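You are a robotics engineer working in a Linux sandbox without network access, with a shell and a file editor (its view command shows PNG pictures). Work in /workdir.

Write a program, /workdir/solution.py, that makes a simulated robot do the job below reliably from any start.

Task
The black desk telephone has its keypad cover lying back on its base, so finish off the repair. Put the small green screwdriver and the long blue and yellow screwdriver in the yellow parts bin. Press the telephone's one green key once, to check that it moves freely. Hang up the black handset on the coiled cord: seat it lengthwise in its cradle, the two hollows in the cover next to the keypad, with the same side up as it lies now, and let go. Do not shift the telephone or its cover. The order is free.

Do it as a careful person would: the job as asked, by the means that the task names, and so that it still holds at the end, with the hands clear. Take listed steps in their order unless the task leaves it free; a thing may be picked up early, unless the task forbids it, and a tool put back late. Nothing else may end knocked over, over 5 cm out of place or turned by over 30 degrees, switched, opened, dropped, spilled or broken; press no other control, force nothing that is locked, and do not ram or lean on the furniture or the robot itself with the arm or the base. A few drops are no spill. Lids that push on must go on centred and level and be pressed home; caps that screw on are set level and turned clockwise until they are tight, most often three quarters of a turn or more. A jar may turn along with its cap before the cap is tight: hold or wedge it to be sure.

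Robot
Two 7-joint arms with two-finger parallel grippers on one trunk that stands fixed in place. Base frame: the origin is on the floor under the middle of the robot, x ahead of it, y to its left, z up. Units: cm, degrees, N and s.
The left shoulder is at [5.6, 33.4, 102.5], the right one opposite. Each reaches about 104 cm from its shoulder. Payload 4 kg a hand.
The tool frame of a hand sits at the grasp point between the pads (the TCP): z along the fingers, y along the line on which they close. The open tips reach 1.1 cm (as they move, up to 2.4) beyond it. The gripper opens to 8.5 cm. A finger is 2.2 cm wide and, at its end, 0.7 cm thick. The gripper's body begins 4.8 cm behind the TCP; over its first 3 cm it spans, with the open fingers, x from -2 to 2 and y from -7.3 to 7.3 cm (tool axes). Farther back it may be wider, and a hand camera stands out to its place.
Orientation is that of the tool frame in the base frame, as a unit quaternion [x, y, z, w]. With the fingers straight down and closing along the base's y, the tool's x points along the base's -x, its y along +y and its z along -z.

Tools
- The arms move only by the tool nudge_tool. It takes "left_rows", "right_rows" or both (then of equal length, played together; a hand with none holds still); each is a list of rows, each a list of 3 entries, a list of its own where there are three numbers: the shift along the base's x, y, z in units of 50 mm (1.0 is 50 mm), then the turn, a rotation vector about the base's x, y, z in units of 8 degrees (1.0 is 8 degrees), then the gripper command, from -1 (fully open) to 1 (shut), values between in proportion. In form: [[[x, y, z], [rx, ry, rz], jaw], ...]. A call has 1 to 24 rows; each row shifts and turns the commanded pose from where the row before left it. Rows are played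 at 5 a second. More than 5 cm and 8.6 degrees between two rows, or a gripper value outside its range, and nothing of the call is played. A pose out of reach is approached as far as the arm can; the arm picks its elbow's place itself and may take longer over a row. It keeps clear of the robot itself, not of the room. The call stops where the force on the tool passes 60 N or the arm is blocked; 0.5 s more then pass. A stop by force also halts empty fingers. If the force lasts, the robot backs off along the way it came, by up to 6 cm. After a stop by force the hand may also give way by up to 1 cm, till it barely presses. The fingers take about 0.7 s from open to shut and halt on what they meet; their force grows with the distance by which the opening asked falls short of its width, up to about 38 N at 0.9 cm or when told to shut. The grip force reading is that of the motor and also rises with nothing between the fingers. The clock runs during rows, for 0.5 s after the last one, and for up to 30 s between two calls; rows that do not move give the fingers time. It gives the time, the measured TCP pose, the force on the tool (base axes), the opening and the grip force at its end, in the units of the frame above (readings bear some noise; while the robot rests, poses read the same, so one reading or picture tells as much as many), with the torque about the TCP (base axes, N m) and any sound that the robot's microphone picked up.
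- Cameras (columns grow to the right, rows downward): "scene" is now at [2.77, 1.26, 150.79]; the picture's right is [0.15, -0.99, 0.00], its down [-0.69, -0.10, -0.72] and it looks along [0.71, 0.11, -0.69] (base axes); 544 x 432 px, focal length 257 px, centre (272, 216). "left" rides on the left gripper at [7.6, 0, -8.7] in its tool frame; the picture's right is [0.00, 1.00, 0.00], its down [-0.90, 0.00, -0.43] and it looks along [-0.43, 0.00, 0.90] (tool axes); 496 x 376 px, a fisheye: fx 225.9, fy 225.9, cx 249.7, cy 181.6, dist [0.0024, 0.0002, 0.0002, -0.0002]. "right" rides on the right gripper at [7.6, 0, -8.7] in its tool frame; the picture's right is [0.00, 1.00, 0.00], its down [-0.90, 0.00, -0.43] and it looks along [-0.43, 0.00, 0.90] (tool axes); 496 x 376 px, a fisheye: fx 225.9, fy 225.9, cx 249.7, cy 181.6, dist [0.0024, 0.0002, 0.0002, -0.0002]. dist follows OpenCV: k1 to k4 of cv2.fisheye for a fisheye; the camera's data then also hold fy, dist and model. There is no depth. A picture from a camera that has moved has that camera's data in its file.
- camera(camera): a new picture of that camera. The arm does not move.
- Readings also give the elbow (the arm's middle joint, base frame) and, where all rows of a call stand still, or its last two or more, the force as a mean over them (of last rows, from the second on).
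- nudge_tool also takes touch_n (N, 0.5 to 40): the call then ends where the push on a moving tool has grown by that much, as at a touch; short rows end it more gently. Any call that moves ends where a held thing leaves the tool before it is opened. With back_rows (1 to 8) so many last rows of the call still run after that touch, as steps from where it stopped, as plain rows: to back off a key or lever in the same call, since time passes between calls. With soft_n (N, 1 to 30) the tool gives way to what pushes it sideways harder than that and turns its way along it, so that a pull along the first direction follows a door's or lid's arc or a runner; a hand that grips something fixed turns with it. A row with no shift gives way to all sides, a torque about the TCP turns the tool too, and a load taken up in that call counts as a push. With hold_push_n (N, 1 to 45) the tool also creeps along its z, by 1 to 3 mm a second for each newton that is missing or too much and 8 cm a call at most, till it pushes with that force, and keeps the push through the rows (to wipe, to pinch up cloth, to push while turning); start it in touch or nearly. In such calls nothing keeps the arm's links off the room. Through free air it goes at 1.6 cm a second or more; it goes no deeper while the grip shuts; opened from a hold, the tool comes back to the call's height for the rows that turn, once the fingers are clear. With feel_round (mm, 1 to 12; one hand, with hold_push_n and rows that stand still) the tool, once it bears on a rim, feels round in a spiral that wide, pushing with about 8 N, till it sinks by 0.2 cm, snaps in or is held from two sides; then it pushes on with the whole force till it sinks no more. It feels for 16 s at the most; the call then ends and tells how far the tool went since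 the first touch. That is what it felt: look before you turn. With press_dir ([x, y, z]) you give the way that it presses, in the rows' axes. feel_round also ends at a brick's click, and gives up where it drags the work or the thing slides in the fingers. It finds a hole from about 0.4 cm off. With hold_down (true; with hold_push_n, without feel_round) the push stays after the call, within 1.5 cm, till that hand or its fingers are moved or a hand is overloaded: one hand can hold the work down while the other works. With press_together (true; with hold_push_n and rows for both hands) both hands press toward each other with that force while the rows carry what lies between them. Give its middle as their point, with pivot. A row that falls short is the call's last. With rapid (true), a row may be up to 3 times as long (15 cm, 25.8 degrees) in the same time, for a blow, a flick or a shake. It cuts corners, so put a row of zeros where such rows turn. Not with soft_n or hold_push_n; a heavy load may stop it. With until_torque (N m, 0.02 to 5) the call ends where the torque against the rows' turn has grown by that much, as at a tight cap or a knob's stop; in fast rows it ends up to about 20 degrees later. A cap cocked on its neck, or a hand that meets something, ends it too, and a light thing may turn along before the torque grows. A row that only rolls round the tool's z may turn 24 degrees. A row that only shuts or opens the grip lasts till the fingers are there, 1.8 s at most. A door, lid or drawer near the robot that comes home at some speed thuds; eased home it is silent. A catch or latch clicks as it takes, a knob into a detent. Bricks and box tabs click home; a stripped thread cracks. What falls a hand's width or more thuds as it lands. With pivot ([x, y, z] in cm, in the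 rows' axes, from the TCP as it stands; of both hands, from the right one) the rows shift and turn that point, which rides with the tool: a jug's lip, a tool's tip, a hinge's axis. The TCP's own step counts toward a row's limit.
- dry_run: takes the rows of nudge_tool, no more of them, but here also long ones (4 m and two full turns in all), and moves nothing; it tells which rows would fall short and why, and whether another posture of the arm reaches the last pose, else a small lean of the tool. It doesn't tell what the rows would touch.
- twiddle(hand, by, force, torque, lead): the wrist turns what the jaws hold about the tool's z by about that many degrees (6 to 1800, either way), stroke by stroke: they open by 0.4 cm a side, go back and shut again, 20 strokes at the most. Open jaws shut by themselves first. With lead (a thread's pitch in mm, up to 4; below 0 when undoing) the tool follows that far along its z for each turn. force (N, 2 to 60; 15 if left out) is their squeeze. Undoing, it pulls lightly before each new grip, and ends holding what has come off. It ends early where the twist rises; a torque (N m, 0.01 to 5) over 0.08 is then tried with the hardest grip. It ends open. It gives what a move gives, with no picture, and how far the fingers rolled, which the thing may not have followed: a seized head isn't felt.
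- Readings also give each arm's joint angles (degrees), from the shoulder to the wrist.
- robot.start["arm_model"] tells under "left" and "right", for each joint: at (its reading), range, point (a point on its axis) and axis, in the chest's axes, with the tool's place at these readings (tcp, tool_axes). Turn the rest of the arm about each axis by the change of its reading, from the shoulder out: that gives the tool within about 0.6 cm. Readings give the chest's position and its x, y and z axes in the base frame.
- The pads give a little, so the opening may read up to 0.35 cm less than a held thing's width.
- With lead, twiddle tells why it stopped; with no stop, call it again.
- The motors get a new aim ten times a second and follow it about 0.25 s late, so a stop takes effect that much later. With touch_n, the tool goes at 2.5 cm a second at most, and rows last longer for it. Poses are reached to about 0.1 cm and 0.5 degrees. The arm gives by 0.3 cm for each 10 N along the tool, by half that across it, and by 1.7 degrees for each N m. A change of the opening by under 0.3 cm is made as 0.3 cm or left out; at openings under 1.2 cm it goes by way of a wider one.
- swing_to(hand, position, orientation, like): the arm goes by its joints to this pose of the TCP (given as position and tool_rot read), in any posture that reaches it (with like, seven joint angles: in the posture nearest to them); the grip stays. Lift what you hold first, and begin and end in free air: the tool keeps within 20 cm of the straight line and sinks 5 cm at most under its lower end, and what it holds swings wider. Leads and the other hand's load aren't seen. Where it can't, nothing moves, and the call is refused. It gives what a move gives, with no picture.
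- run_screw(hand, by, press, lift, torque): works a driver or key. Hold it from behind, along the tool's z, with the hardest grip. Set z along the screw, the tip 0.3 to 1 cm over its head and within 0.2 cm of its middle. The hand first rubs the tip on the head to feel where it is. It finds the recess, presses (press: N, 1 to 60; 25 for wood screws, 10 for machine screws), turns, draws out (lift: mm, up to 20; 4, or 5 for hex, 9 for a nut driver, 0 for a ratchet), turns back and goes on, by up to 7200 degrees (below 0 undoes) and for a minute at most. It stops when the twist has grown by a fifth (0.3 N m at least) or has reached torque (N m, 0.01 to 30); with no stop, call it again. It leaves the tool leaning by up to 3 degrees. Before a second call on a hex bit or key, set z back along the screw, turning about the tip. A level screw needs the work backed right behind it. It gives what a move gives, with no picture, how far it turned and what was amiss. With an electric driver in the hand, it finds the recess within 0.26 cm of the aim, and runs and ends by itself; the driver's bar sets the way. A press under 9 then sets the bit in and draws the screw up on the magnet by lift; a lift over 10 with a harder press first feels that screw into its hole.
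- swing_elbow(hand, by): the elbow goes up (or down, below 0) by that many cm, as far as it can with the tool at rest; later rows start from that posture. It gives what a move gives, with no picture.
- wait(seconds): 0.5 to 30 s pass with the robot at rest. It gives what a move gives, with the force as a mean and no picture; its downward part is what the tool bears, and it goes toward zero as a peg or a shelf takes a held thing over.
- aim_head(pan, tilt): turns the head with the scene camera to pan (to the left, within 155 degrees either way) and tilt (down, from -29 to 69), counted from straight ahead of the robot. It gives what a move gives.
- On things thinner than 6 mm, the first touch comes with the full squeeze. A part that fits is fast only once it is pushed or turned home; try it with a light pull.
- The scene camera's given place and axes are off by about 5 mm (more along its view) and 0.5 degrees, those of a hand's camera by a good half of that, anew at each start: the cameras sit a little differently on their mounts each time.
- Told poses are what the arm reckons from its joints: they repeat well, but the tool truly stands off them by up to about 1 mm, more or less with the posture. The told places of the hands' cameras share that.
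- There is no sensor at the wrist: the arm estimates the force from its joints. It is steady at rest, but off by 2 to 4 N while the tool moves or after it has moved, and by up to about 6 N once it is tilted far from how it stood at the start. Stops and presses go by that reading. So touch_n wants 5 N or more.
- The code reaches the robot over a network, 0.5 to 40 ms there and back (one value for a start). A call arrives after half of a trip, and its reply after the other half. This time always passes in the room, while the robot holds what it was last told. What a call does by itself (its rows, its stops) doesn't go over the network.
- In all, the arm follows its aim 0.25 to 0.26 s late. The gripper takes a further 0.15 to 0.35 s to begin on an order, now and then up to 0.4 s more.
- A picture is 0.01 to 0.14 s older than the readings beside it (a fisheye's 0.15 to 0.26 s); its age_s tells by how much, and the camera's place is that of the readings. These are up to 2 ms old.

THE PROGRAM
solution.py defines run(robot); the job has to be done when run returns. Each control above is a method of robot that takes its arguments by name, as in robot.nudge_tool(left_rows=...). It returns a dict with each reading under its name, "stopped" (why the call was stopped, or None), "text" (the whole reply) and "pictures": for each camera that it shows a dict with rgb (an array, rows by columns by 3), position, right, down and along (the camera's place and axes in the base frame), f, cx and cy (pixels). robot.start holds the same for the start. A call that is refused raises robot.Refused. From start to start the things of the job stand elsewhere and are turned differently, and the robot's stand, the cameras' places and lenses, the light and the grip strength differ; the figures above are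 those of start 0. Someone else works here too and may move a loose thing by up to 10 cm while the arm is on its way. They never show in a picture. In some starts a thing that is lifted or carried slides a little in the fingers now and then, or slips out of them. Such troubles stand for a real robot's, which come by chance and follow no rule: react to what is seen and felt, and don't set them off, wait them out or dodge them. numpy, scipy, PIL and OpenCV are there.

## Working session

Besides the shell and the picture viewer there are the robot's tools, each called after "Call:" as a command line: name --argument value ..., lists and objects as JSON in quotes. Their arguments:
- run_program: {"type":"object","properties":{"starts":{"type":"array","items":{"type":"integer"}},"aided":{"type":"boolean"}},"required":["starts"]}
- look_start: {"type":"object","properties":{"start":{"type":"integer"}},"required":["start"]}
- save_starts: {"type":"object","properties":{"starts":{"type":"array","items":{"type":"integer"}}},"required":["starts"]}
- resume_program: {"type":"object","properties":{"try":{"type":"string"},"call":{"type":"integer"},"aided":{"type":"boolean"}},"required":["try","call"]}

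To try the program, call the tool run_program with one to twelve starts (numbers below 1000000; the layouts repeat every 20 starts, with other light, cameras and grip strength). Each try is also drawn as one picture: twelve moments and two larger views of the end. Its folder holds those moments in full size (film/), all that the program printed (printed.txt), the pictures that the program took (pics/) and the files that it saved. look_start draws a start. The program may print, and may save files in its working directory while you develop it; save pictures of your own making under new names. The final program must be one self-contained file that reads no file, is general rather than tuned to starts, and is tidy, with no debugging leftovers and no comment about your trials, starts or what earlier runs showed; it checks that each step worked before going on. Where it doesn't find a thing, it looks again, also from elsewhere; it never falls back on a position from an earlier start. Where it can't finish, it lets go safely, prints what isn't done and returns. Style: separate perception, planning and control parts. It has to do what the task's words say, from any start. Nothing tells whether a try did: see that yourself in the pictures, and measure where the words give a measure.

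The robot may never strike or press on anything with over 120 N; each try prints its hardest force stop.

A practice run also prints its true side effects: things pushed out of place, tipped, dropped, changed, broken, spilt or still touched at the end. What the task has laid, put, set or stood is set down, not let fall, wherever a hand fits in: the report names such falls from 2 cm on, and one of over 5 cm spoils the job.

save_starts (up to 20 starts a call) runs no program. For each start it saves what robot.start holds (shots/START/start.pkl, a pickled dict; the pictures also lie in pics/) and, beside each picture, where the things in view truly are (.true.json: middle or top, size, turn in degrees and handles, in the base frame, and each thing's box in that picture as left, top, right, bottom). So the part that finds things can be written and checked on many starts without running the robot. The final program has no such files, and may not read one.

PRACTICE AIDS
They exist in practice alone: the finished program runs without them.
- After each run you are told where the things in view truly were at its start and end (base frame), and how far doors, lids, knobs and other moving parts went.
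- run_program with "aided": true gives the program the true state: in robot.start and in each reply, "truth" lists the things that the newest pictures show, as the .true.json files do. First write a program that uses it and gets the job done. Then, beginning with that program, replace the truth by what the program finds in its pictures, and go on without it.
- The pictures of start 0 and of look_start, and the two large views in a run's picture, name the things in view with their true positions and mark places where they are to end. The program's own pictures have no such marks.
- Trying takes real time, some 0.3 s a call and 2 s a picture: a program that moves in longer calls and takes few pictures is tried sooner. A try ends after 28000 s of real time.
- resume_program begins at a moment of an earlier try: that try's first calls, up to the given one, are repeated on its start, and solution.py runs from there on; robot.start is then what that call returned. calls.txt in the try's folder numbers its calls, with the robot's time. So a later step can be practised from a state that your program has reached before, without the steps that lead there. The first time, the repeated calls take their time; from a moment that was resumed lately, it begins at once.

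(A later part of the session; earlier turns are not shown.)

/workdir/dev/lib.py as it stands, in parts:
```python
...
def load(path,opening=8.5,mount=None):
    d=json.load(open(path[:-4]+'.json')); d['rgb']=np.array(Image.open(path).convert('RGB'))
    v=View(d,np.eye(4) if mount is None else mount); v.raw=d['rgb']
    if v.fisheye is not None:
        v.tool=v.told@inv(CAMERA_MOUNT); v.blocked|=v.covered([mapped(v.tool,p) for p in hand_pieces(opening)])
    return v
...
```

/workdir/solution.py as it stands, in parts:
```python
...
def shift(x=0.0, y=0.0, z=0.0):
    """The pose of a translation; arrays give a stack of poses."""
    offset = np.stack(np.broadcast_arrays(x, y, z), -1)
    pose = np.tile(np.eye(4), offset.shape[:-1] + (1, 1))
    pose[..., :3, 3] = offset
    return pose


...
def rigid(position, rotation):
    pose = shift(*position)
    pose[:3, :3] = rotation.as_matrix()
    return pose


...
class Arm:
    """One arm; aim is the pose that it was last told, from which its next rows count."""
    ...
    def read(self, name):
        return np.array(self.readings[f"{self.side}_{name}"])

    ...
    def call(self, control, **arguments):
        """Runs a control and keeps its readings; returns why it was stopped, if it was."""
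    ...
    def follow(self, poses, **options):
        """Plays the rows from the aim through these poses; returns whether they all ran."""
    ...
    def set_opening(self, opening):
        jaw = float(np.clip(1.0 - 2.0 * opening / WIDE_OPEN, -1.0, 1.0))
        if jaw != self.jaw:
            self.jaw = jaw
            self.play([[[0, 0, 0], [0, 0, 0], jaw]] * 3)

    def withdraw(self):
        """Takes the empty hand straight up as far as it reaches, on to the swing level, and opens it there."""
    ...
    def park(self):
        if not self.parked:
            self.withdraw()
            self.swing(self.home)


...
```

```bash
cd /workdir && cat src/f_job.py
```

```text
# ======================================================================================
# The job
# ======================================================================================

ROUNDS = 3
TRIES = 4
HANDOVER_COST = 3.0  # of laying a screwdriver down on its way to the bin and taking it anew


class Job:
    def __init__(self, robot):
        self.robot, readings = robot, dict(robot.start)
        self.arms = {side: Arm(robot, side, readings) for side in ("left", "right")}
        self.reaches = [arm.reach for arm in self.arms.values()]
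        self.scene = Scene()
        self.load = None
        self.failed_grasps = []
        self.laid_in_bin, self.seen_in_bin = set(), set()
        self.key_pressed = self.hung_up = False

    # ---- looking ----

    def bring(self, side, pose):
        """Swings one hand to a pose above the bench, with the other one parked."""
        for arm in self.arms.values():
            if arm.side != side:
                arm.park()
        arm = self.arms[side]
        arm.withdraw()
        if not within(arm.pose, pose, 1.0, 1.0):
            arm.swing(pose)
        return arm

    def look_at(self, target, solid, reaches=None, **wishes):
        """Points a hand's camera at a spot, past all but the thing looked for; returns the arm and its picture."""
        parked = [arm.side for arm in self.arms.values() if arm.parked]
        obstacles = Obstacles(self.scene, solid, inside_bin=self.scene.over(BIN, target))
        side, pose = plan_view(reaches or self.reaches, parked, target, obstacles, **wishes)
        if side is None:
            raise Setback("no hand can look there")
        arm = self.bring(side, pose)
        return arm, arm.look()

    def survey(self):
        """Gets the arms out of the head camera's way, finds the large things with it and readies the hands' cameras."""
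        for arm in self.arms.values():
            arm.draw_in()
            arm.park()
        pan, tilt = self.robot.start["head pan, tilt"]
        for aside in (0, 20, -20):
            if aside:
                self.arms["left"].call("aim_head", pan=pan + aside, tilt=tilt)
            view = View(self.robot.camera(camera="scene")["pictures"]["scene"])
            if all([solid in self.scene.poses or self.scene.locate(view, solid) for solid in (PHONE, BIN, HANDSET)]):
                break
        self.require(PHONE)
        for arm in self.arms.values():
            self.calibrate(arm)

    def find(self, solid):
        """Has a hand's camera look at a thing from close by, searching the bench if need be."""
        for spot in plan_search(self.scene, solid):
            for _ in range(2):
                try:
                    _, view = self.look_at(spot, solid)
                except Setback:
                    break
                shows = self.scene.locate(view, solid)
                self.scene.take_in(view, solid)
                if not shows:
                    break
                looked_at, spot = spot, plan_search(self.scene, solid)[0]
                if norm(spot - looked_at) < 8.0:
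                    return
        raise Setback(f"the {solid.name} is not to be seen")

    def require(self, *solids):
        for solid in solids:
            if solid not in self.scene.poses:
                self.find(solid)

    def measure_keypad(self, arm, view):
        mount_errors = self.scene.measure_keypad(arm.side, view)
        for side, mount_error in (mount_errors or {}).items():
            self.arms[side].mount_error = mount_error
        return mount_errors is not None

    def calibrate(self, arm):
        """Looks at the keypad from several sides, which tells how the hand's camera sits on its mount."""
        if arm.calibrated:
            return
        views = []
        for swivel, distance in ((-60.0, 25.0), (60.0, 25.0), (0.0, 36.0)):
            keypad = origin(self.scene.poses[PHONE] @ PHONE.KEYPAD)
            views.append(self.look_at(keypad, PHONE, [arm.reach], distance=distance, swivel=swivel)[1])
            arm.calibrated |= self.measure_keypad(arm, views[-1])
        self.scene.map_clutter(*(view.remounted(arm.mount_error) for view in views))

    # ---- taking and carrying ----

    def grasps(self, shape):
        grasps = plan_taking(self.scene, shape, self.reaches)
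        for grasp in grasps:
            grasp.cost += 0.5 * sum(within(grasp.tool, failed, 0.7, 10.0) for failed in self.failed_grasps)
        return grasps

    def refine(self, arm, shape, grasp):
        """The same style of grasp by a new picture, or None if the thing is no longer there."""
        before, view = self.scene.poses[shape], arm.look()
        if not self.scene.locate(view, shape) or not within(self.scene.poses[shape], before, 2.5, 15.0):
            return None
        self.scene.locate(view, BIN)
        self.scene.map_clutter(view)
        return min((new for new in self.grasps(shape) if new.style[:3] == grasp.style[:3]),
                   key=lambda new: new.cost + abs(new.style[3] - grasp.style[3]), default=None)

    def hover_over(self, shape, onward_cost):
        """Brings a hand straight above a thing; returns the grasp, or None if it has to be planned anew."""
        self.find(shape)
        grasp, _ = choose_grasp(self.grasps(shape), onward_cost)
        if grasp is None:
            raise Setback(f"no hand can take the {shape.name} where it lies")
        arm = self.arms[grasp.side]
        self.calibrate(arm)
        self.bring(arm.side, arm.reach.raised(grasp.tool))
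        for _ in range(2):
            if (grasp := self.refine(arm, shape, grasp)) is None:
                return None
            arm.set_opening(grasp.opening)
            arm.glide(shift(z=OVER_RIM if self.scene.in_bin(shape) else APPROACH) @ grasp.tool)
        return grasp

    def close_on(self, shape, grasp):
        """Goes down around a thing and shuts the fingers; returns whether they hold it."""
        arm, expected = self.arms[grasp.side], self.scene.poses[shape]
        if arm.feel_toward(grasp.entering(grasp.opening)) > 0.45:
            self.failed_grasps.append(grasp.tool)
            return False
        seen, fit = refit_lying(arm.look(), shape, expected)
        hard_to_see = grasp.on_shaft or self.scene.on_phone(shape)
        if not hard_to_see and (fit < 0.45 or apart(seen, expected)[0] > 1.3):
            self.failed_grasps.append(grasp.tool)
            return False
        for opening in np.arange(grasp.opening - 1.2, grasp.width + 1.4, -1.2):
            arm.glide(min(arm.aim, grasp.entering(opening), key=lambda pose: -origin(pose)[2]))
            arm.set_opening(opening)
            arm.glide(grasp.entering(opening))
        arm.glide(grasp.tool)
        arm.set_opening(0.0)
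        if abs(arm.width - grasp.width) < min(0.5, 0.6 * grasp.width):
            return True
        self.failed_grasps.append(grasp.tool)
        arm.set_opening(grasp.opening)
        return False

    def pick_up(self, shape, onward_cost):
        for _ in range(TRIES):
            grasp = self.hover_over(shape, onward_cost)
            if grasp is None or not self.close_on(shape, grasp):
                continue
            arm = self.arms[grasp.side]
            in_the_open = None if shape is HANDSET else plan_drag(self.scene, shape, grasp, arm.reach)
            self.load, pose = Load(arm, shape, grasp), self.scene.poses.pop(shape)
            if in_the_open is None:
                arm.glide(way_up(self.scene, shape, pose) @ grasp.tool, 1.5)
                return
            arm.feel_toward(in_the_open)
            self.let_go(NARROW_GAP)
        raise Setback(f"the fingers did not get hold of the {shape.name}")

    def look_at_load(self):
        """Sees how the thing now sits in the fingers; returns the picture without it."""
        load = self.load
        view = load.arm.look()
        behind = self.scene.pieces(PHONE) if load.shape is HANDSET else []
        pose, fit = fit_held(view.without(behind), load.shape, load.pose, load.grasp.style[1])
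        if not load.gripped or fit < 0.25:
            raise Setback(f"the {load.shape.name} is not in the fingers as it was taken")
        if fit > 0.55:
            load.grasp.hold = inv(load.arm.pose) @ pose
        return view.without(pieces_of(load.shape, load.pose))

    def carry(self, goal):
        arm = self.load.arm
        poses = plan_carry(arm.reach, arm.aim, goal, self.load.points, Obstacles(self.scene))
        arm.glide(poses[0], 2.0)
        arm.travel(poses[1:])
        arm.glide(goal, 2.0)

    def let_go(self, gap=RELEASE_GAP):
        load, self.load = self.load, None
        self.scene.lay(load.shape, load.pose)
        load.arm.set_opening(load.grasp.width + gap)
        load.arm.withdraw()

    def lay_on_table(self, tool):
        self.carry(shift(z=APPROACH) @ tool)
        self.load.arm.feel_toward(tool)
        self.let_go()

    def recover(self):
        """After a setback: a thing still in the hand goes back to where it was taken, and the hands go up."""
        if (load := self.load) is not None:
            load.arm.call("wait", seconds=1.0)
            self.failed_grasps.append(load.grasp.tool)
            with contextlib.suppress(Setback):
                if load.gripped:
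                    self.lay_on_table(load.grasp.tool)
            with contextlib.suppress(Setback):
                if self.load is not None and load.gripped:
                    load.arm.feel_toward(shift(z=TABLE - lowest(load.arm.aim, load.points)) @ load.arm.aim)
            if self.load is not None:
                self.let_go()
        for arm in self.arms.values():
            arm.withdraw()

    # ---- the key ----

    def press_key(self):
        self.require(PHONE)
        side, on_key = plan_press(self.scene.poses[PHONE], self.reaches, Obstacles(self.scene, PHONE))
        if side is None:
            raise Setback("the green key is out of reach")
        arm = self.arms[side]
        self.calibrate(arm)

        def over_key(height):
            return self.scene.poses[PHONE] @ PHONE.GREEN_KEY @ shift(z=height) @ on_key

        self.bring(side, arm.reach.raised(over_key(0.0)))
        arm.glide(over_key(5.0))
        if not (arm.calibrated and self.measure_keypad(arm, arm.look())):
            raise Setback("the keypad does not show from close by")
        arm.set_opening(0.0)
        arm.glide(over_key(0.6), 1.5)
        inward = origin(over_key(-1.0)) - origin(over_key(0.0))
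        self.key_pressed = arm.press(over_key(0.0), inward, np.arange(-0.15, 1.0, 0.15), 8.0)
        arm.withdraw()
        if not self.key_pressed:
            raise Setback("the green key did not click")

    # ---- the screwdrivers ----

    def into_bin(self, shape, grasp, near=None):
        return plan_into_bin(self.scene, shape, grasp, self.arms[grasp.side].reach, near)

    def lower_into_bin(self, dearest):
        """Returns whether the screwdriver was laid in the bin; if not, it is still in the hand."""
        load, arm = self.load, self.load.arm
        self.look_at_load()
        plan = self.into_bin(load.shape, load.grasp)
        if plan.cost > dearest:
            return False
        self.carry(plan.above)
        for attempt in range(TRIES):
            if not self.scene.locate(self.look_at_load(), BIN):
                return False
            before, plan = plan, self.into_bin(load.shape, load.grasp, plan.tool)
            if plan.cost > dearest + 1.5:
                return False
            self.carry(plan.above)
            if not within(plan.tool, before.tool, 3.0, 15.0):
                continue
            past_ledge = shift(z=APPROACH - OVER_RIM) @ plan.above
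            if (all(arm.feel_toward(pose) < 0.5 for pose in (past_ledge, shift(z=APPROACH) @ plan.tool))
                    and arm.feel_toward(plan.tool) < 1.4 + 0.5 * attempt):
                self.let_go()
                return True
            arm.glide(shift(z=max(origin(past_ledge)[2] - origin(arm.aim)[2], 0.0)) @ arm.aim, 1.0)
            arm.glide(past_ledge, 1.0)
            arm.glide(plan.above, 1.0)
        return False

    def hand_over(self):
        """Lays the screwdriver on the table in such a way that a new grasp gets it into the bin."""
        load, obstacles, costs = self.load, Obstacles(self.scene), {}

        def to_bin(grasp):
            if grasp.style not in costs:
                costs[grasp.style] = self.into_bin(load.shape, grasp).cost
            return costs[grasp.style]

        def onward_cost(lying):
            return choose_grasp(plan_grasps(load.shape, lying, self.reaches, obstacles, PLAIN_FIT), to_bin)[1]

        plan = plan_onto_table(self.scene, load.shape, load.grasp, load.arm.reach, onward_cost)
        if plan.tool is None:
            raise Setback(f"there is no room to lay the {load.shape.name} down")
        self.lay_on_table(plan.tool)

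    def check_bin(self):
        for _ in range(2):
            _, view = self.look_at(origin(self.scene.poses[BIN]), BIN, distance=36.0)
            if self.scene.locate(view, BIN):
                self.scene.take_in(view, BIN)
                self.seen_in_bin = self.scene.look_into_bin(view)
                self.laid_in_bin &= self.seen_in_bin
                return
            self.find(BIN)
        raise Setback("the inside of the bin is not to be seen")

    def stowed(self, shape):
        return shape in self.laid_in_bin & self.seen_in_bin

    def stow(self, shape):
        """Lays a screwdriver in the bin; one that has merely dropped in may be propped up, and is taken anew."""
        self.require(PHONE, BIN)
        for dearest in HANDOVER_COST + np.arange(TRIES + 1):
            self.check_bin()
            if self.stowed(shape):
                return
            self.pick_up(shape, lambda grasp, most=dearest: min(self.into_bin(shape, grasp).cost, most))
            if self.lower_into_bin(dearest + 0.5):
                self.laid_in_bin.add(shape)
            else:
                self.hand_over()
        raise Setback(f"the {shape.name} does not go into the bin")

    # ---- the handset ----

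    def onto_cradle(self, grasp):
        obstacles = Obstacles(self.scene, HANDSET, clutter_weight=0.0)
        return plan_onto_cradle(grasp, self.arms[grasp.side].reach, self.scene.poses[PHONE], obstacles)

    def seat_handset(self, tool):
        """Sets the handset down and loosens the grip; if the hook is not down then, it is gripped again."""
        arm, clicks = self.load.arm, self.load.arm.clicks
        if arm.feel_toward(shift(z=2.0) @ tool) > 0.3:
            return False
        arm.press(tool, np.array((0.0, 0.0, -1.0)), np.arange(-1.6, 1.3, 0.2), 6.0)
        if origin(arm.pose)[2] > origin(tool)[2] + 0.5:
            return False
        arm.set_opening(self.load.grasp.width + RELEASE_GAP)
        hook_down = (arm.clicks - clicks) % 2 == 1
        if not hook_down:
            arm.set_opening(0.0)
        return hook_down

    def hang_up(self):
        self.require(PHONE)
        self.pick_up(HANDSET, lambda grasp: self.onto_cradle(grasp).cost)
        load, arm = self.load, self.load.arm
        for _ in range(TRIES):
            # Beside the telephone the handset stands out against the table, and the keypad shows.
            beside = shift(*(-11.0 * self.scene.poses[PHONE][:3, 0]))
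            self.carry(beside @ self.onto_cradle(load.grasp).above)
            self.measure_keypad(arm, self.look_at_load())
            plan = self.onto_cradle(load.grasp)
            self.carry(plan.above)
            if self.seat_handset(plan.tool):
                self.let_go()
                self.scene.poses[HANDSET] = plan.thing
                return self.check_cradle()
            arm.glide(plan.above, 1.5)
        raise Setback("the handset did not settle on the hook")

    def check_cradle(self):
        for swivel in (0.0, 45.0, -45.0):
            keypad = origin(self.scene.poses[PHONE] @ PHONE.KEYPAD)
            arm, view = self.look_at(keypad, PHONE, distance=28.0, swivel=swivel)
            if self.measure_keypad(arm, view) and shows_hung_up(view, self.scene.poses[PHONE]):
                self.hung_up = True
                return
        raise Setback("the handset does not show in the cradle")

    # ---- all of it ----

    def open_steps(self):
        steps = (("press the green key", self.key_pressed, self.press_key),
                 ("put the green screwdriver in the bin", self.stowed(GREEN), lambda: self.stow(GREEN)),
                 ("put the blue screwdriver in the bin", self.stowed(BLUE), lambda: self.stow(BLUE)),
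                 ("hang up the handset", self.hung_up, self.hang_up))
        return {name: step for name, done, step in steps if not done}

    def attempt(self, name, step):
        """Returns whether a step ran through; after a setback the hands are empty and clear again."""
        try:
            step()
            return True
        except (Setback, ValueError, LookupError, cv2.error) as setback:
            print(f"Could not {name}: {setback}")
            with contextlib.suppress(Setback):
                self.recover()
            return False

    def work(self):
        self.attempt("survey the bench", self.survey)
        for _ in range(ROUNDS):
            for name, step in self.open_steps().items():
                any(self.attempt(name, step) for _ in range(3))
        for arm in self.arms.values():
            self.attempt("park an arm", arm.park)
        print("Not done: " + "; ".join(self.open_steps()) if self.open_steps() else "Done.")


def run(robot):
    Job(robot).work()
```

```bash
cd /workdir && ls runs | tail -30 && tail -25 runs/032_start88/calls.txt && ls runs/032_start88 && cat src/e_control.py
```

```text
026_start66
026_start68
026_start69
026_start70
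027_start65
028_start71
028_start72
028_start73
028_start74
028_start75
028_start76
028_start77
028_start78
028_start79
028_start80
029_start72
030_start72
031_start72
032_start100
032_start120
032_start81
032_start82
032_start83
032_start84
032_start85
032_start86
032_start87
032_start88
032_start89
032_start90
166 441.6 s nudge_tool
167 443.5 s nudge_tool
168 447.6 s nudge_tool
169 450.5 s nudge_tool
170 451.5 s swing_elbow
171 452.5 s wait
172 452.5 s camera
173 455.1 s nudge_tool
174 458.8 s nudge_tool
175 459.9 s nudge_tool
176 461.0 s nudge_tool
177 462.1 s nudge_tool
178 463.2 s nudge_tool
179 464.3 s nudge_tool
180 465.4 s nudge_tool
181 466.5 s nudge_tool
182 467.6 s nudge_tool
183 468.7 s nudge_tool
184 470.2 s nudge_tool
185 473.1 s nudge_tool
186 474.8 s nudge_tool
187 479.3 s swing_to
188 480.3 s wait
189 480.3 s camera
190 484.3 s swing_to
calls.txt
film
film.png
log.txt
pics
printed.txt
solution.py
# ======================================================================================
# Control: the moves of the arms
# ======================================================================================

TOUCH = 10.0


class Setback(Exception):
    """A step did not work out."""


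class Arm:
    """One arm; aim is the pose that it was last told, from which its next rows count."""

    def __init__(self, robot, side, readings):
        self.robot, self.side, self.readings = robot, side, readings
        joints = readings["arm_model"][side]["point"]
        shoulder = np.array([*joints[0][:2], joints[1][2]]) @ readings["chest axes"] + readings["chest position"]
        self.reach = Reach(side, shoulder)
        self.home = tool_pose(shoulder + (20.0, -7.0 * np.sign(shoulder[1]), 15.5), 0.0)
        self.aim, self.jaw = self.pose, -1.0
        self.mount_error, self.calibrated = np.eye(4), False
        self.clicks = 0

    def read(self, name):
        return np.array(self.readings[f"{self.side}_{name}"])

    @property
    def pose(self):
        return rigid(self.read("position"), Rotation.from_quat(self.read("tool_rot")))

    @property
    def width(self):
        return float(self.read("grip_width"))

    @property
    def parked(self):
        return within(self.pose, self.home, 2.0, 2.0)

    def call(self, control, **arguments):
        """Runs a control and keeps its readings; returns why it was stopped, if it was."""
        try:
            self.readings.update(getattr(self.robot, control)(**arguments))
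        except self.robot.Refused as refusal:
            raise Setback(f"the {self.side} arm refused a move: {refusal}") from refusal
        self.clicks += self.readings["text"].count("click")
        return self.readings["stopped"]

    def look(self):
        self.call("wait", seconds=0.5)
        view = View(self.robot.camera(camera=self.side)["pictures"][self.side], self.mount_error)
        return view.without([mapped(self.pose, piece) for piece in hand_pieces(self.width)])

    def play(self, rows, **options):
        return self.call("nudge_tool", **{f"{self.side}_rows": rows}, **options)

    def follow(self, poses, **options):
        """Plays the rows from the aim through these poses; returns whether they all ran."""
        rows = [[list((origin(b) - origin(a)) / 5.0), list(rotation_of(b @ inv(a)).as_rotvec(degrees=True) / 8.0),
                 self.jaw] for a, b in zip([self.aim, *poses], poses)]
        ran = not any(self.play(rows[first:first + 24], **options) for first in range(0, len(rows), 24))
        self.aim = poses[-1] if ran else self.pose
        if "left the tool" in (self.readings["stopped"] or ""):
            raise Setback("it slipped out of the fingers")
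        return ran

    def reaches(self, poses, **options):
        """Follows the poses; returns whether the tool arrived at the last."""
        if not self.follow(poses, **options):
            return False
        if not within(self.pose, self.aim, 0.5, 2.5):
            self.call("wait", seconds=1.0)
        arrived = within(self.pose, self.aim, 0.8, 3.0)
        if not arrived:
            self.aim = self.pose
        return arrived

    def travel(self, poses):
        """Follows the poses through free air, keeping the elbow up."""
        for first in range(0, len(poses), 18):
            if not self.reaches(poses[first:first + 18]):
                raise Setback(f"the {self.side} arm did not get through: {self.readings['stopped'] or 'out of reach'}")
            if len(poses) > 9 and abs(self.read("joint angles")[2]) > 20.0:
                self.call("swing_elbow", hand=self.side, by=15.0)

    def glide(self, goal, step=2.5):
        if not within(self.aim, goal, 0.02, 0.1):
            self.travel(self.reach.path(self.aim, goal, step)[1:])

    def head_for(self, goal, step, **options):
        """Goes straight toward a goal as far as it can; returns whether it arrived."""
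        return within(self.aim, goal, 0.02, 0.1) or self.reaches(self.reach.path(self.aim, goal, step)[1:], **options)

    def feel_toward(self, goal):
        """Moves slowly, ending at a touch; returns how far the goal is still off."""
        self.head_for(goal, 0.5, touch_n=TOUCH)
        return apart(self.pose, goal)[0]

    def press(self, pose, direction, depths, most):
        """Steps to depths along a direction, up to a push of most newtons or just past a click; returns the latter."""
        clicks, resting = self.clicks, self.read("wrist_force")
        for depth in depths:
            clicked = self.clicks > clicks
            ran = self.follow([shift(*(depth * direction)) @ pose] * 3)
            if clicked or not ran or (resting - self.read("wrist_force")) @ direction > most:
                break
        return self.clicks > clicks

    def swing(self, goal):
        """Takes the empty hand through free air to a pose, into the posture with the elbow high."""
        stopped = self.call("swing_to", hand=self.side, position=list(origin(goal)),
                            orientation=list(rotation_of(goal).as_quat()), like=list(self.reach.joints(goal)))
        self.aim = self.pose
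        if stopped:
            raise Setback(f"the {self.side} arm was stopped: {stopped}")

    def set_opening(self, opening):
        jaw = float(np.clip(1.0 - 2.0 * opening / WIDE_OPEN, -1.0, 1.0))
        if jaw != self.jaw:
            self.jaw = jaw
            self.play([[[0, 0, 0], [0, 0, 0], jaw]] * 3)

    def withdraw(self):
        """Takes the empty hand straight up as far as it reaches, on to the swing level, and opens it there."""
        rises = np.arange(SWING_LEVEL - lowest(self.aim, hand_points(WIDE_OPEN)), 0.5, -1.0)
        if len(rises):
            possible = np.isfinite(self.reach.strain(shift(z=rises) @ self.aim)) | (rises < APPROACH)
            self.head_for(shift(z=rises[possible][0]) @ self.aim, 1.5)
            if not self.head_for(self.reach.raised(self.aim), 3.5):
                self.draw_in()
        self.set_opening(WIDE_OPEN)

    def draw_in(self):
        """Takes the hand straight back to its place by the shoulder, without turning it."""
        self.head_for(rigid(origin(self.home), rotation_of(self.aim)), 3.5)

    def park(self):
        if not self.parked:
            self.withdraw()
            self.swing(self.home)


@dataclass
class Load:
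    """A thing in a hand."""
    arm: Arm
    shape: Shape
    grasp: Grasp

    @property
    def pose(self):
        return self.arm.pose @ self.grasp.hold

    @property
    def points(self):
        return np.vstack([hand_points(self.grasp.width), mapped(self.grasp.hold, self.shape.edges)])

    @property
    def gripped(self):
        return self.arm.width > 0.4 * self.grasp.width
```

```bash
cd /workdir && cat dev/phys1.py | head -80; cat dev/hooks.py
```

```text
import time
def say(arm,tag):
    r=arm.readings; s=arm.side
    print(f"[{r['clock']:.1f}] {tag}:",s[0],r[s+'_position'],'F',r[s+'_wrist_force'],'w',r[s+'_grip_width'],'q',np.round(r[s+'_joint angles']).astype(int).tolist(),r['stopped'],[l for l in r['text'].split('\n') if any(k in l.lower() for k in('reach','sound','click','thud','heard'))])
TR={}
def snap(arm,cam=None,names=()):
    arm.call('wait',seconds=0.5)
    r=arm.robot.camera(camera=cam or arm.side)
    for t in r.get('truth',[]):
        TR[t['name']]=t
        if any(n in t['name'] for n in names): print('      truth',t['name'],t.get('centre',t.get('top')),t.get('yaw'),t.get('tilt'))
def tpose(shape):
    t=TR[{'handset':'telephone handset'}.get(shape.name,shape.name)]
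    return shape.lying(*t['centre'][:2],t['yaw']+(90 if shape is HANDSET else 0))
def run(robot):
    rd=dict(robot.start); arms={s:Arm(robot,s,rd) for s in('left','right')}; reaches=[a.reach for a in arms.values()]; t0=time.time()
    for a in arms.values():
        p=a.pose.copy(); p[:3,3]=origin(a.home); a.glide(p); a.swing(a.home); say(a,'home')
    L,R=arms['left'],arms['right']
    snap(R,'scene',('screw','bin','handset'))
    b=TR['parts bin']['centre']; B=shift(b[0],b[1],TABLE)@turn('z',-45); C=B@shift(17.71,-27.73); P=C@shift(5.3,1.15)
    obs=Obstacles([(B,BIN_BLOCKS),(P,PHONE_BLOCKS),(tpose(HANDSET),HANDSET_BLOCKS)])
    # key
    key=P@KEY_PLANE@shift(GREEN_KEY[0],GREEN_KEY[1],0.03)
    Rt=tool_pose((0,0,0),90,15,-15); c=mirrored(finger_outline(0)[1:2]); low=c[np.argmin(mapped(Rt,c)[:,2])]; print('corner',low,mapped(Rt,c-low))
    tool=key@shift(-0.15,0.1)@Rt@shift(*-low); up=key[:3,2]
    R.swing(R.reach.raised(tool,96)); say(R,'over key'); snap(R,None,('speaker','cover'))
    R.set_opening(0); say(R,'shut'); R.glide(shift(*up)@tool); say(R,f'1 above {origin(shift(*up)@tool)}'); snap(R,None,('speaker','cover'))
    for d in (-0.2,0,0.15,0.3,0.45,0.6,0.75,0.9):
        g=shift(*(-d*up))@tool; R.follow([R.aim,g,g,g]); say(R,f'key {d} z={origin(g)[2]:.2f}')
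        if R.read('wrist_force')[2]>7: break
    snap(R,None,('speaker','cover'))
    R.glide(shift(*(10*up))@tool); say(R,f'off {origin(R.aim)}'); R.set_opening(8.5); snap(R,None,('speaker','cover')); R.swing(R.home)
    print('real',time.time()-t0)
    L.swing(tool_pose((origin(B)[0]-3,origin(B)[1]-12,104),0,20)); snap(L,None,('screw','bin')); L.swing(L.home)
    contents=np.empty((0,3))
    for shape in (GREEN,BLUE):
        pose=tpose(shape); best=(np.inf,)
        for g in plan_grasps(shape,pose,reaches,obs):
            if g.cost>=best[0]: break
            c,tool,thing=plan_into_bin(shape,g.hold,arms[g.side].reach,B,contents)
            if c+g.cost<best[0]: best=(c+g.cost,g,tool,thing)
        _,g,tool,thing=best; a=arms[g.side]; print(shape.name,g.style,g.opening,g.cost); nm=(shape.name,'bin')
        a.swing(a.reach.raised(g.tool,93)); say(a,'over'); snap(a,None,nm)
        a.glide(shift(z=8)@g.tool); say(a,'hover'); snap(a,None,nm)
        a.set_opening(g.opening); say(a,'narrow')
        a.try_glide(entering(g.tool,shape.width,g.opening),step=0.5,touch_n=10); say(a,f'down {origin(g.tool)}'); snap(a,None,nm)
        for o in np.arange(g.opening-1.2,shape.width+1.0,-1.2):
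            a.glide(entering(g.tool,shape.width,o)); a.set_opening(o); say(a,'stage')
        a.glide(g.tool); a.set_opening(0); say(a,'shut'); snap(a,None,nm)
        a.try_glide(shift(z=8)@g.tool,2); say(a,'lifted'); snap(a,None,nm)
        a.try_glide(a.reach.raised(g.tool,93),2); say(a,'raised'); a.raise_elbow()
        entry=shift(*(-1.2*B[:3,1]))
        a.try_glide(a.reach.raised(entry@tool,93),2.5); say(a,'carried'); a.raise_elbow(); snap(a,None,nm); snap(a,'scene',nm)
        a.try_glide(entry@shift(z=8)@tool,0.5,touch_n=10); say(a,'entry')
        a.try_glide(shift(z=7.5)@tool,0.5,touch_n=10); say(a,'entry2'); snap(a,None,nm)
        a.try_glide(tool,0.5,touch_n=10); say(a,f'in {origin(tool)} thing {origin(thing)}'); snap(a,None,nm); snap(a,'scene',nm)
        a.set_opening(shape.width+RELEASE_GAP); say(a,'open'); snap(a,None,nm)
        a.try_glide(shift(z=8)@tool,1.5); say(a,'out'); a.try_glide(a.reach.raised(tool,95)); a.set_opening(8.5); snap(a,None,nm); a.swing(a.home)
        contents=mapped(thing,shape.whole[::4,:3]); print('real',time.time()-t0)
    snap(R,'scene',('screw','bin','handset')); nm=('telephone h','cover','hook','cord')
    pose=tpose(HANDSET); g=[g for g in plan_grasps(HANDSET,pose,[R.reach],obs,[(0,1.3)]) if g.style[2]==0][0]; a=R; print(g.style,g.opening)
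    a.swing(a.reach.raised(g.tool,96)); say(a,'over'); snap(a,None,nm)
    a.glide(shift(z=8)@g.tool); snap(a,None,nm); a.set_opening(g.opening)
    a.try_glide(g.tool,step=0.5,touch_n=10); say(a,'down'); snap(a,None,nm); a.set_opening(0); say(a,'shut'); snap(a,None,nm)
    a.try_glide(shift(z=7)@g.tool,2); say(a,'lifted'); snap(a,None,nm); snap(a,'scene',nm)
    tool=P@SEATED@inv(g.hold)
    a.try_glide(shift(z=5)@tool,2); say(a,'carried'); snap(a,None,nm); snap(a,'scene',nm)
    for d in (1.5,1.0,0.7,0.5,0.3,0.1,-0.1,-0.3,-0.5,-0.7,-0.9):
        q=shift(z=d)@tool; a.follow([a.aim,q,q,q]); say(a,f'seat {d} z={origin(tool)[2]+d:.2f} T {a.read("torque")}')
        if a.read('wrist_force')[2]>6: break
    snap(a,None,nm); a.set_opening(7); snap(a,None,nm); a.glide(shift(z=12)@tool); a.set_opening(8.5); snap(a,None,nm); a.swing(a.home); snap(a,'scene',nm)
    p=origin(C); L.swing(tool_pose((p[0]-8,p[1]+10,92),-45,40)); snap(L,None,nm); L.swing(L.home); print('real',time.time()-t0)


# ---- development logging (not part of the final file) ----
import time as _time, traceback as _tb, functools as _ft
_depth = [0]
_log = []
def _p(*a):
    if not _log: _log.append(open("log.txt", "w"))
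    print("  " * _depth[0] + " ".join(str(x) for x in a), file=_log[0], flush=True)
def _ps(p):
    if p is None: return "None"
    return "(%.2f %.2f %.2f|yaw %.1f pitch %.1f)" % (*origin(p), heading(p), -np.degrees(np.arcsin(np.clip(p[2, 0], -1, 1))))
def _fmt(x):
    if isinstance(x, np.ndarray) and x.shape == (4, 4): return _ps(x)
    if isinstance(x, np.ndarray): return str(np.round(x, 1).tolist()) if x.size < 8 else "array%s" % (x.shape,)
    if isinstance(x, Grasp): return "Grasp%s open %.1f cost %.2f tool %s" % (x.style, x.opening, x.cost, _ps(x.tool))
    if isinstance(x, Placement): return "Placement(%.2f tool %s thing %s)" % (x.cost, _ps(x.tool), _ps(x.thing))
    if hasattr(x, "name"): return x.name
    if isinstance(x, Arm): return x.side
    if isinstance(x, tuple): return "(" + ", ".join(_fmt(y) for y in x) + ")"
    if isinstance(x, (float, np.floating)): return "%.2f" % x
    if isinstance(x, (bool, np.bool_, int, str, type(None))): return str(x)
    return type(x).__name__
def _trace(cls, name):
    f = getattr(cls, name)
    @_ft.wraps(f)
    def g(self, *a, **k):
        _p(">", name, *[_fmt(x) for x in a]); _depth[0] += 1
        try:
            r = f(self, *a, **k)
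        except Setback as e:
            _depth[0] -= 1; _p("! %s: %s" % (name, e)); raise
        _depth[0] -= 1
        if r is not None: _p("<", name, _fmt(r))
        return r
    setattr(cls, name, g)
for _n, _f in list(vars(Job).items()):
    if callable(_f) and _n not in ("__init__", "stowed", "grasps", "into_bin", "onto_cradle", "open_steps", "attempt", "work", "require", "bring", "look_at"):
        _trace(Job, _n)
_trace(Arm, "press"); _trace(Arm, "feel_toward")
_locate = Scene.locate
def _loc(self, view, solid, *a, **k):
    r = _locate(self, view, solid, *a, **k)
    _p("  locate", solid.name, _ps(self.poses[solid]) if r else None); return r
Scene.locate = _loc
_mk = Scene.measure_keypad
def _mkp(self, side, view):
    r = _mk(self, side, view)
    if r: _p("  phone", _ps(self.poses[PHONE]), "keys", len(self.sightings[-1][2]), {s: np.round(np.r_[origin(m), rotation_of(m).as_rotvec(degrees=True)], 2).tolist() for s, m in r.items()})
    return r
Scene.measure_keypad = _mkp
_lib = Scene.look_into_bin
def _libp(self, view):
    r = _lib(self, view); _p("  in bin", [s.name for s in r]); return r
Scene.look_into_bin = _libp
def _wrap_fn(name, show):
    f = globals()[name]
    def g(*a, **k):
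        t = _time.process_time(); r = f(*a, **k); _p("  %s [%.1fs]" % (name, _time.process_time() - t), show(r, a)); return r
    globals()[name] = g
_wrap_fn("fit_held", lambda r, a: "told %s fitted %s rel %s fit %.2f" % (_ps(a[2]), _ps(r[0]), _ps(inv(a[2]) @ r[0]), r[1]))
_wrap_fn("plan_onto_table", lambda r, a: _fmt(r))
_lower = Job.into_bin
def _ib(self, shape, grasp, near=None):
    r = _lower(self, shape, grasp, near)
    if self.load is not None and grasp is self.load.grasp: _p("  into_bin", _fmt(r))
    return r
Job.into_bin = _ib

class _Spy:
    def __init__(self, robot):
        self._r, self._n, self._pic = robot, 0, 0
        self.start, self.Refused = robot.start, robot.Refused
    def __getattr__(self, name):
        f = getattr(self._r, name)
        def g(**k):
            self._n += 1
            r = f(**k)
            side = k.get("hand") or ("left" if "left_rows" in k else "right" if "right_rows" in k else None)
            s = "#%d %s" % (self._n, name)
            if name == "camera": s += " " + k["camera"]
            if side:
                rows = k.get(side + "_rows")
                s += " %s t=%.0f" % (side[0].upper(), r["clock"]) + (" rows %d" % len(rows) if rows else "")
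                s += " at %s F %s w %.2f" % (np.round(r[side + "_position"], 2).tolist(), np.round(r[side + "_wrist_force"], 1).tolist(), r[side + "_grip_width"])
                s += " j3 %.0f" % r[side + "_joint angles"][2]
            if r.get("stopped"): s += " STOPPED " + str(r["stopped"])[11:75]
            heard = [l for l in r.get("text", "").splitlines() if "heard" in l]
            if heard: s += " " + " ".join(heard)
            if side and r[side + "_grip_width"] < 5 and r.get("truth"):
                tool = rigid(r[side + "_position"], Rotation.from_quat(r[side + "_tool_rot"]))
                for t in r["truth"]:
                    if t["name"] in ("blue screwdriver", "green screwdriver", "telephone handset") and norm(np.subtract(t["centre"], origin(tool))) < 12:
                        s += " | %s %s span %.1f" % (t["name"][:5], np.round(mapped(inv(tool), [t["centre"]])[0], 1).tolist(), np.ptp(t["foot_top_z"]))
            if name != "wait" or heard: _p(s)
            return r
        return g

_run = run
def run(robot):
    t = _time.process_time()
    try:
        _run(_Spy(robot))
    except Exception:
        print(_tb.format_exc())
    print("cpu %.0f s" % (_time.process_time() - t))
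```

```bash
cd /workdir && tail -45 runs/032_start88/log.txt | cut -c1-200; grep -n "class Phone" -A45 src/b_shapes.py | head -90; grep -n "SEATED" src/*.py
```

```text
      #164 camera left
      #165 nudge_tool L t=439 rows 1 at [37.14, 10.28, 78.73] F [-1.0, 0.5, 1.0] w 7.04 j3 0
      #166 nudge_tool L t=442 rows 3 at [37.15, 10.27, 78.77] F [-0.5, 0.1, 0.4] w 4.44 j3 0
    < close_on True
    #167 nudge_tool L t=444 rows 7 at [37.13, 10.38, 86.77] F [-1.5, 1.9, -1.1] w 4.44 j3 -2
  > carry (41.91 1.28 89.50|yaw 44.8 pitch 1.0)
    #168 nudge_tool L t=448 rows 18 at [40.18, 4.58, 88.49] F [-1.1, 0.4, 0.8] w 4.44 j3 20
    #169 nudge_tool L t=450 rows 12 at [41.96, 1.27, 89.51] F [-0.6, 2.4, -2.2] w 4.44 j3 34
    #170 swing_elbow L t=452 at [41.88, 1.21, 89.57] F [-1.4, 1.3, -2.0] w 4.44 j3 29
  > look_at_load
    #172 camera left
      fit_held [0.5s] told (41.88 1.22 88.84|yaw 44.7 pitch -5.2) fitted (41.72 1.24 88.83|yaw 44.5 pitch -5.2) rel (-0.10 0.13 0.00|yaw -0.2 pitch 0.0) fit 0.93
  < look_at_load View
  > measure_keypad left View
      phone (54.38 -9.30 75.00|yaw -45.1 pitch -0.0) keys 17 {'left': [-0.08, 0.18, 0.02, -0.01, 0.2, -0.28], 'right': [0.2, 0.09, -0.26, -0.11, -0.09, -0.09]}
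  < measure_keypad True
  > carry (49.81 -6.56 89.51|yaw 45.1 pitch 1.0)
    #173 nudge_tool L t=455 rows 6 at [49.76, -6.62, 89.49] F [-0.6, 1.8, -1.5] w 4.44 j3 27
  > seat_handset (49.81 -6.56 81.51|yaw 45.1 pitch 1.0)
    > feel_toward (49.81 -6.56 83.51|yaw 45.1 pitch 1.0)
      #174 nudge_tool L t=459 rows 16 at [49.74, -6.6, 83.55] F [-1.2, 0.9, -0.9] w 4.44 j3 26
    < feel_toward 0.09
    > press (49.81 -6.56 81.51|yaw 45.1 pitch 1.0) [0.0, 0.0, -1.0] array(15,) 6.00
      #175 nudge_tool L t=460 rows 3 at [49.75, -6.59, 83.11] F [-0.9, -0.7, -3.2] w 4.44 j3 26
      #176 nudge_tool L t=461 rows 3 at [49.8, -6.61, 82.92] F [-2.0, 1.2, -2.6] w 4.44 j3 26
      #177 nudge_tool L t=462 rows 3 at [49.82, -6.63, 82.73] F [-1.7, 1.5, -3.1] w 4.44 j3 26
      #178 nudge_tool L t=463 rows 3 at [49.8, -6.61, 82.51] F [-2.0, 1.8, -2.1] w 4.44 j3 26
      #179 nudge_tool L t=464 rows 3 at [49.82, -6.62, 82.31] F [-2.9, 0.0, -1.4] w 4.44 j3 26
      #180 nudge_tool L t=465 rows 3 at [49.8, -6.6, 82.1] F [-2.2, 1.4, -2.2] w 4.44 j3 26
      #181 nudge_tool L t=466 rows 3 at [49.83, -6.64, 81.95] F [-2.1, 1.7, 0.0] w 4.44 j3 25
      #182 nudge_tool L t=468 rows 3 at [49.81, -6.6, 81.72] F [-1.8, 2.5, -0.7] w 4.44 j3 25 heard: click
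      #183 nudge_tool L t=469 rows 3 at [49.73, -6.63, 81.54] F [-1.3, 1.4, 0.1] w 4.44 j3 25
    < press True
    #184 nudge_tool L t=470 rows 3 at [49.74, -6.63, 81.55] F [-0.5, 1.4, 1.1] w 6.04 j3 25
  < seat_handset True
  > let_go
    #185 nudge_tool L t=473 rows 12 at [49.81, -6.59, 95.19] F [-1.8, -0.5, -1.1] w 6.04 j3 27
    #186 nudge_tool L t=475 rows 3 at [49.81, -6.59, 95.19] F [-2.7, -0.4, -0.6] w 8.52 j3 27
  > check_cradle
    #187 swing_to L t=479 at [51.68, -12.01, 95.53] F [-1.8, 2.6, -1.0] w 8.52 j3 0
    #189 camera left
    > measure_keypad left View
        phone (54.37 -9.30 75.00|yaw -45.2 pitch -0.0) keys 17 {'left': [-0.14, 0.13, 0.04, -0.08, 0.28, -0.21], 'right': [0.21, 0.07, -0.27, -0.15, -0.11, -0.07]}
    < measure_keypad True
#190 swing_to L t=484 at [25.97, 25.99, 118.03] F [-1.6, 1.5, -0.7] w 8.52 j3 1
184:class Phone:
185-    """The telephone's frame is on the table under its cover's middle; y runs from the keys to the display."""
186-    name, middle = "telephone", np.eye(4)
187-    KEY_PLANE = shift(z=3.97) @ turn("x", 5.0)
188-    KEY_TRAVEL = 0.3
189-    # Each key's x, y, width and length in that plane; the green one comes first.
190-    KEYS = np.array([(6.31, -6.6, 1.93, 1.06)]
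191-                    + [(x, y, 1.75, 1.27) for x in (-0.66, 1.57, 3.8) for y in (-6.7, -4.87, -3.03, -1.19)]
192-                    + [(6.31, y, 1.5, 0.82) for y in (-4.92, -3.59, -2.27, -0.94)])
193-    GREEN_KEY = KEY_PLANE @ shift(*KEYS[0, :2])
194-    KEYPAD = KEY_PLANE @ shift(3.0, -3.8)
195-    # What a thing on the cover rests on, and the pose of the handset in the cradle's two hollows.
196-    COVER = shift(z=3.2) @ turn("x", 5.0)
197-    CRADLE = shift(-5.3, -1.15, 2.8) @ turn("x", 5.0) @ turn("z", 90.0) @ shift(z=HANDSET.rest_height)
198-    boxes = [((-8.75, -8.9, 0.0), (8.75, 9.1, 3.7)), ((-8.2, 1.5, 0.0), (8.2, 8.8, 4.5)),
199-             ((-1.6, -3.0, 0.0), (8.2, 1.5, 4.1)), ((-8.8, -7.0, 0.0), (9.0, 11.4, 3.4))]
200-
201-    def encloses(self, point):
202-        return abs(point[0]) < 10.0 and abs(point[1]) < 11.0
203-
204-
205-BIN, PHONE = Bin(), Phone()
```

```bash
cd /workdir && ls shots | head -30; python - <<'E'
import json,glob
f=sorted(glob.glob('shots/0/**/*.true.json',recursive=True))
print(f)
for t in json.load(open([x for x in f if 'scene' in x][0])) if isinstance(json.load(open(f[0])),list) else json.load(open([x for x in f if 'scene' in x][0]))['things']:
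    print(t)
E
```

```text
0
1
10
11
12
13
14
15
16
17
18
19
2
3
4
5
6
7
8
9
['shots/0/pics/000_left.true.json', 'shots/0/pics/000_right.true.json', 'shots/0/pics/000_scene.true.json']
{'name': 'green screwdriver', 'centre': [78.2, 17.9, 75.6], 'size': [11.9, 1.5, 1.5], 'yaw': 23.0, 'tilt': 3, 'foot_top_z': [74.6, 76.7], 'box': [258, 209, 266, 229]}
{'name': 'parts bin', 'centre': [71.1, 32.9, 81.2], 'size': [15.0, 23.5, 12.5], 'yaw': -45.0, 'tilt': 0, 'foot_top_z': [75.0, 87.5], 'handles': [[63.0, 24.8, 81.5]], 'box': [187, 183, 252, 252]}
{'name': 'blue screwdriver', 'centre': [80.1, -7.6, 75.9], 'size': [22.0, 2.7, 2.7], 'yaw': -141.0, 'tilt': 3, 'foot_top_z': [73.9, 77.9], 'box': [306, 202, 340, 238]}
{'name': 'telephone handset', 'centre': [51.4, 17.6, 77.0], 'size': [4.9, 19.2, 4.0], 'yaw': 166.0, 'tilt': 0, 'foot_top_z': [75.0, 79.0], 'box': [222, 256, 276, 285]}
{'name': 'handset cradle', 'top': [64.0, 0.7, 77.7], 'size': [5.4, 19.8], 'yaw': -45.0}
{'name': 'coiled cord', 'centre': [56.9, 21.1, 75.5], 'corners': [[54.8, 33.3, 74.9], [51.3, 32.5, 74.5], [60.5, 2.5, 75.9], [60.5, 2.5, 75.9]], 'top_z': 76.4, 'box': [204, 251, 294, 270]}
{'name': 'strip of black tape', 'centre': [44.7, 5.0, 75.0], 'size': [11.7, 1.8, 0.0], 'yaw': -45.0, 'tilt': 0, 'foot_top_z': [75.0, 75.0], 'box': [265, 284, 296, 306]}
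```

```bash
cd /workdir && cat > dev/hk1.py <<'E'
def say(arm,tag):
    r=arm.readings; s=arm.side
    print(f"[{r['clock']:.1f}] {tag}:",s[0],r[s+'_position'],'F',r[s+'_wrist_force'],'T',r[s+'_torque'],'w',r[s+'_grip_width'],r['stopped'],[l for l in r['text'].split('\n') if any(k in l.lower() for k in('reach','sound','click','thud','heard'))])
def snap(arm,cam=None,names=('telephone h','hook','cradle','cover')):
    arm.call('wait',seconds=0.5)
    r=arm.robot.camera(camera=cam or arm.side)
    for t in r.get('truth',[]):
        if any(n in t['name'] for n in names): print('      truth',{k:v for k,v in t.items() if k!='box'})
def run(robot):
    import pickle
    rd=dict(robot.start)
    if 'arm_model' not in rd:
        rd['arm_model']=pickle.load(open('/workdir/shots/8/start.pkl','rb'))['arm_model']
    arms={s:Arm(robot,s,rd) for s in('left','right')}
    a=arms['left']; a.jaw=1.0
    say(a,'start'); snap(a); snap(a,'scene')
    base=a.aim
    for d in np.arange(0.1,1.0,0.1):
        a.follow([shift(z=-d)@base]*3); say(a,f'down {d:.1f}')
        if a.read('wrist_force')[2]>10: break
    snap(a); snap(a,'scene')
    a.set_opening(6.1); say(a,'open'); snap(a)
    a.withdraw(); say(a,'up'); snap(a)
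    P=rigid((54.38,-9.3,75.0),Rotation.from_euler('z',-45,degrees=True))
    a.park(); snap(a,'scene')
E
cat src/[a-e]_*.py dev/hk1.py > solution.py; python -c "import solution"
```

```text
(no output)
```

Call:
resume_program --try "032_start88" --call 183 --aided true

```text
start 88: the program ran to its end; ended at 495 s after 25 calls; force stops 0; side effects: none; picture: runs/033_start88/film.png
truly, at the start (base frame, cm): green screwdriver middle [69.3, 7.6, 75.6], turned 33.0 degrees; parts bin middle [56.9, 25.8, 81.2], turned -45.0 degrees; blue screwdriver middle [66.0, -14.7, 75.9], turned -141.0 degrees; speaker key middle [54.2, -18.4, 78.2], slid to -0.0 (shut 0.0, open 0.2); telephone handset middle [37.2, 10.6, 77.0], turned 166.0 degrees; handset cradle top [49.8, -6.3, 77.7], turned -45.0 degrees; coiled cord middle [42.7, 14.0, 75.5]; star key middle [49.2, -13.5, 78.2], slid to -0.0 (shut 0.0, open 0.2); hook switch middle [54.7, -1.4, 78.6], slid to -0.0 (shut 0.0, open 0.6); seven key middle [50.5, -12.2, 78.3], slid to -0.0 (shut 0.0, open 0.2); four key middle [51.8, -10.9, 78.5], slid to -0.0 (shut 0.0, open 0.2); zero key middle [50.8, -15.1, 78.2], slid to -0.0 (shut 0.0, open 0.2); eight key middle [52.1, -13.8, 78.3], slid to -0.0 (shut 0.0, open 0.2); one key middle [53.1, -9.7, 78.7], slid to -0.0 (shut 0.0, open 0.2); five key middle [53.4, -12.5, 78.5], slid to -0.0 (shut 0.0, open 0.2); hash key middle [52.4, -16.7, 78.2], slid to -0.0 (shut 0.0, open 0.2)
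truly, at the end (base frame, cm): green screwdriver middle [55.9, 21.5, 76.0], turned 11.0 degrees; parts bin middle [56.9, 25.8, 81.2], turned -45.0 degrees; blue screwdriver middle [57.6, 26.5, 76.3], turned 14.0 degrees; speaker key middle [54.2, -18.4, 78.2], slid to -0.0 (shut 0.0, open 0.2); telephone handset middle [49.9, -6.7, 79.7], turned -45.0 degrees; handset cradle top [49.8, -6.3, 77.7], turned -45.0 degrees
truly, parts that move: speaker key slides from 0 (shut) to 2 (open) mm: -0 at the start, -0 to 1.5 on the way, -0 at the end; star key slides from 0 (shut) to 2 (open) mm: -0 at the start, -0 to -0 on the way, -0 at the end; hook switch slides from 0 (shut) to 6 (open) mm: -0 at the start, -0 to 5.5 on the way, 5.4 at the end; seven key slides from 0 (shut) to 2 (open) mm: -0 at the start, -0 to -0 on the way, -0 at the end; four key slides from 0 (shut) to 2 (open) mm: -0 at the start, -0 to -0 on the way, -0 at the end; zero key slides from 0 (shut) to 2 (open) mm: -0 at the start, -0 to -0 on the way, -0 at the end; eight key slides from 0 (shut) to 2 (open) mm: -0 at the start, -0 to -0 on the way, -0 at the end; one key slides from 0 (shut) to 2 (open) mm: -0 at the start, -0 to -0 on the way, -0 at the end
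 [-1.9, 1.5, 4.6] T [-0.19, -0.25, 0.09] w 4.44 None []
[475.2] down 0.4: l [49.79, -6.64, 81.44] F [-2.0, 1.7, 6.4] T [-0.17, -0.18, 0.06] w 4.44 None []
[476.3] down 0.5: l [49.8, -6.65, 81.44] F [-2.6, 2.2, 8.0] T [-0.17, -0.17, 0.05] w 4.44 None []
[477.4] down 0.6: l [49.81, -6.66, 81.44] F [-2.9, 2.2, 9.4] T [-0.14, -0.16, 0.04] w 4.44 None []
[478.5] down 0.7: l [49.81, -6.67, 81.44] F [-3.1, 1.5, 10.6] T [-0.13, -0.19, 0.06] w 4.44 None []
      truth {'name': 'telephone handset', 'centre': [49.9, -6.7, 79.7], 'size': [4.9, 19.2, 4.0], 'yaw': -45.0, 'tilt': 5, 'foot_top_z': [76.8, 82.5]}
      truth {'name': 'handset cradle', 'top': [49.8, -6.3, 77.7], 'size': [5.4, 19.8], 'yaw': -45.0}
      truth {'name': 'telephone cover', 'centre': [54.4, -9.2, 78.0], 'size': [17.8, 18.4, 3.1], 'yaw': -45.0, 'tilt': 0, 'foot_top_z': [76.4, 79.5]}
      truth {'name': 'telephone handset', 'centre': [49.9, -6.7, 79.7], 'size': [4.9, 19.2, 4.0], 'yaw': -45.0, 'tilt': 5, 'foot_top_z': [76.8, 82.5]}
      truth {'name': 'handset cradle', 'top': [49.8, -6.3, 77.7], 'size': [5.4, 19.8], 'yaw': -45.0}
      truth {'name': 'telephone cover', 'centre': [54.4, -9.2, 78.0], 'size': [17.8, 18.4, 3.1], 'yaw': -45.0, 'tilt': 0, 'foot_top_z': [76.4, 79.5]}
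[483.3] open: l [49.82, -6.66, 81.45] F [-1.5, 0.8, 0.3] T [-0.19, -0.24, 0.09] w 6.12 None []
      truth {'name': 'telephone handset', 'centre': [49.9, -6.7, 79.7], 'size': [4.9, 19.2, 4.0], 'yaw': -45.0, 'tilt': 5, 'foot_top_z': [76.8, 82.5]}
      truth {'name': 'handset cradle', 'top': [49.8, -6.3, 77.7], 'size': [5.4, 19.8], 'yaw': -45.0}
      truth {'name': 'telephone cover', 'centre': [54.4, -9.2, 78.0], 'size': [17.8, 18.4, 3.1], 'yaw': -45.0, 'tilt': 0, 'foot_top_z': [76.4, 79.5]}
[489.1] up: l [49.79, -6.6, 95.16] F [-0.7, 1.8, 0.7] T [-0.29, -0.13, -0.04] w 8.52 None []
      truth {'name': 'telephone handset', 'centre': [49.9, -6.7, 79.7], 'size': [4.9, 19.2, 4.0], 'yaw': -45.0, 'tilt': 5, 'foot_top_z': [76.8, 82.5]}
      truth {'name': 'handset cradle', 'top': [49.8, -6.3, 77.7], 'size': [5.4, 19.8], 'yaw': -45.0}
      truth {'name': 'telephone cover', 'centre': [54.4, -9.2, 78.0], 'size': [17.8, 18.4, 3.1], 'yaw': -45.0, 'tilt': 0, 'foot_top_z': [76.4, 79.5]}
      truth {'name': 'telephone handset', 'centre': [49.9, -6.7, 79.7], 'size': [4.9, 19.2, 4.0], 'yaw': -45.0, 'tilt': 5, 'foot_top_z': [76.8, 82.5]}
      truth {'name': 'handset cradle', 'top': [49.8, -6.3, 77.7], 'size': [5.4, 19.8], 'yaw': -45.0}
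```

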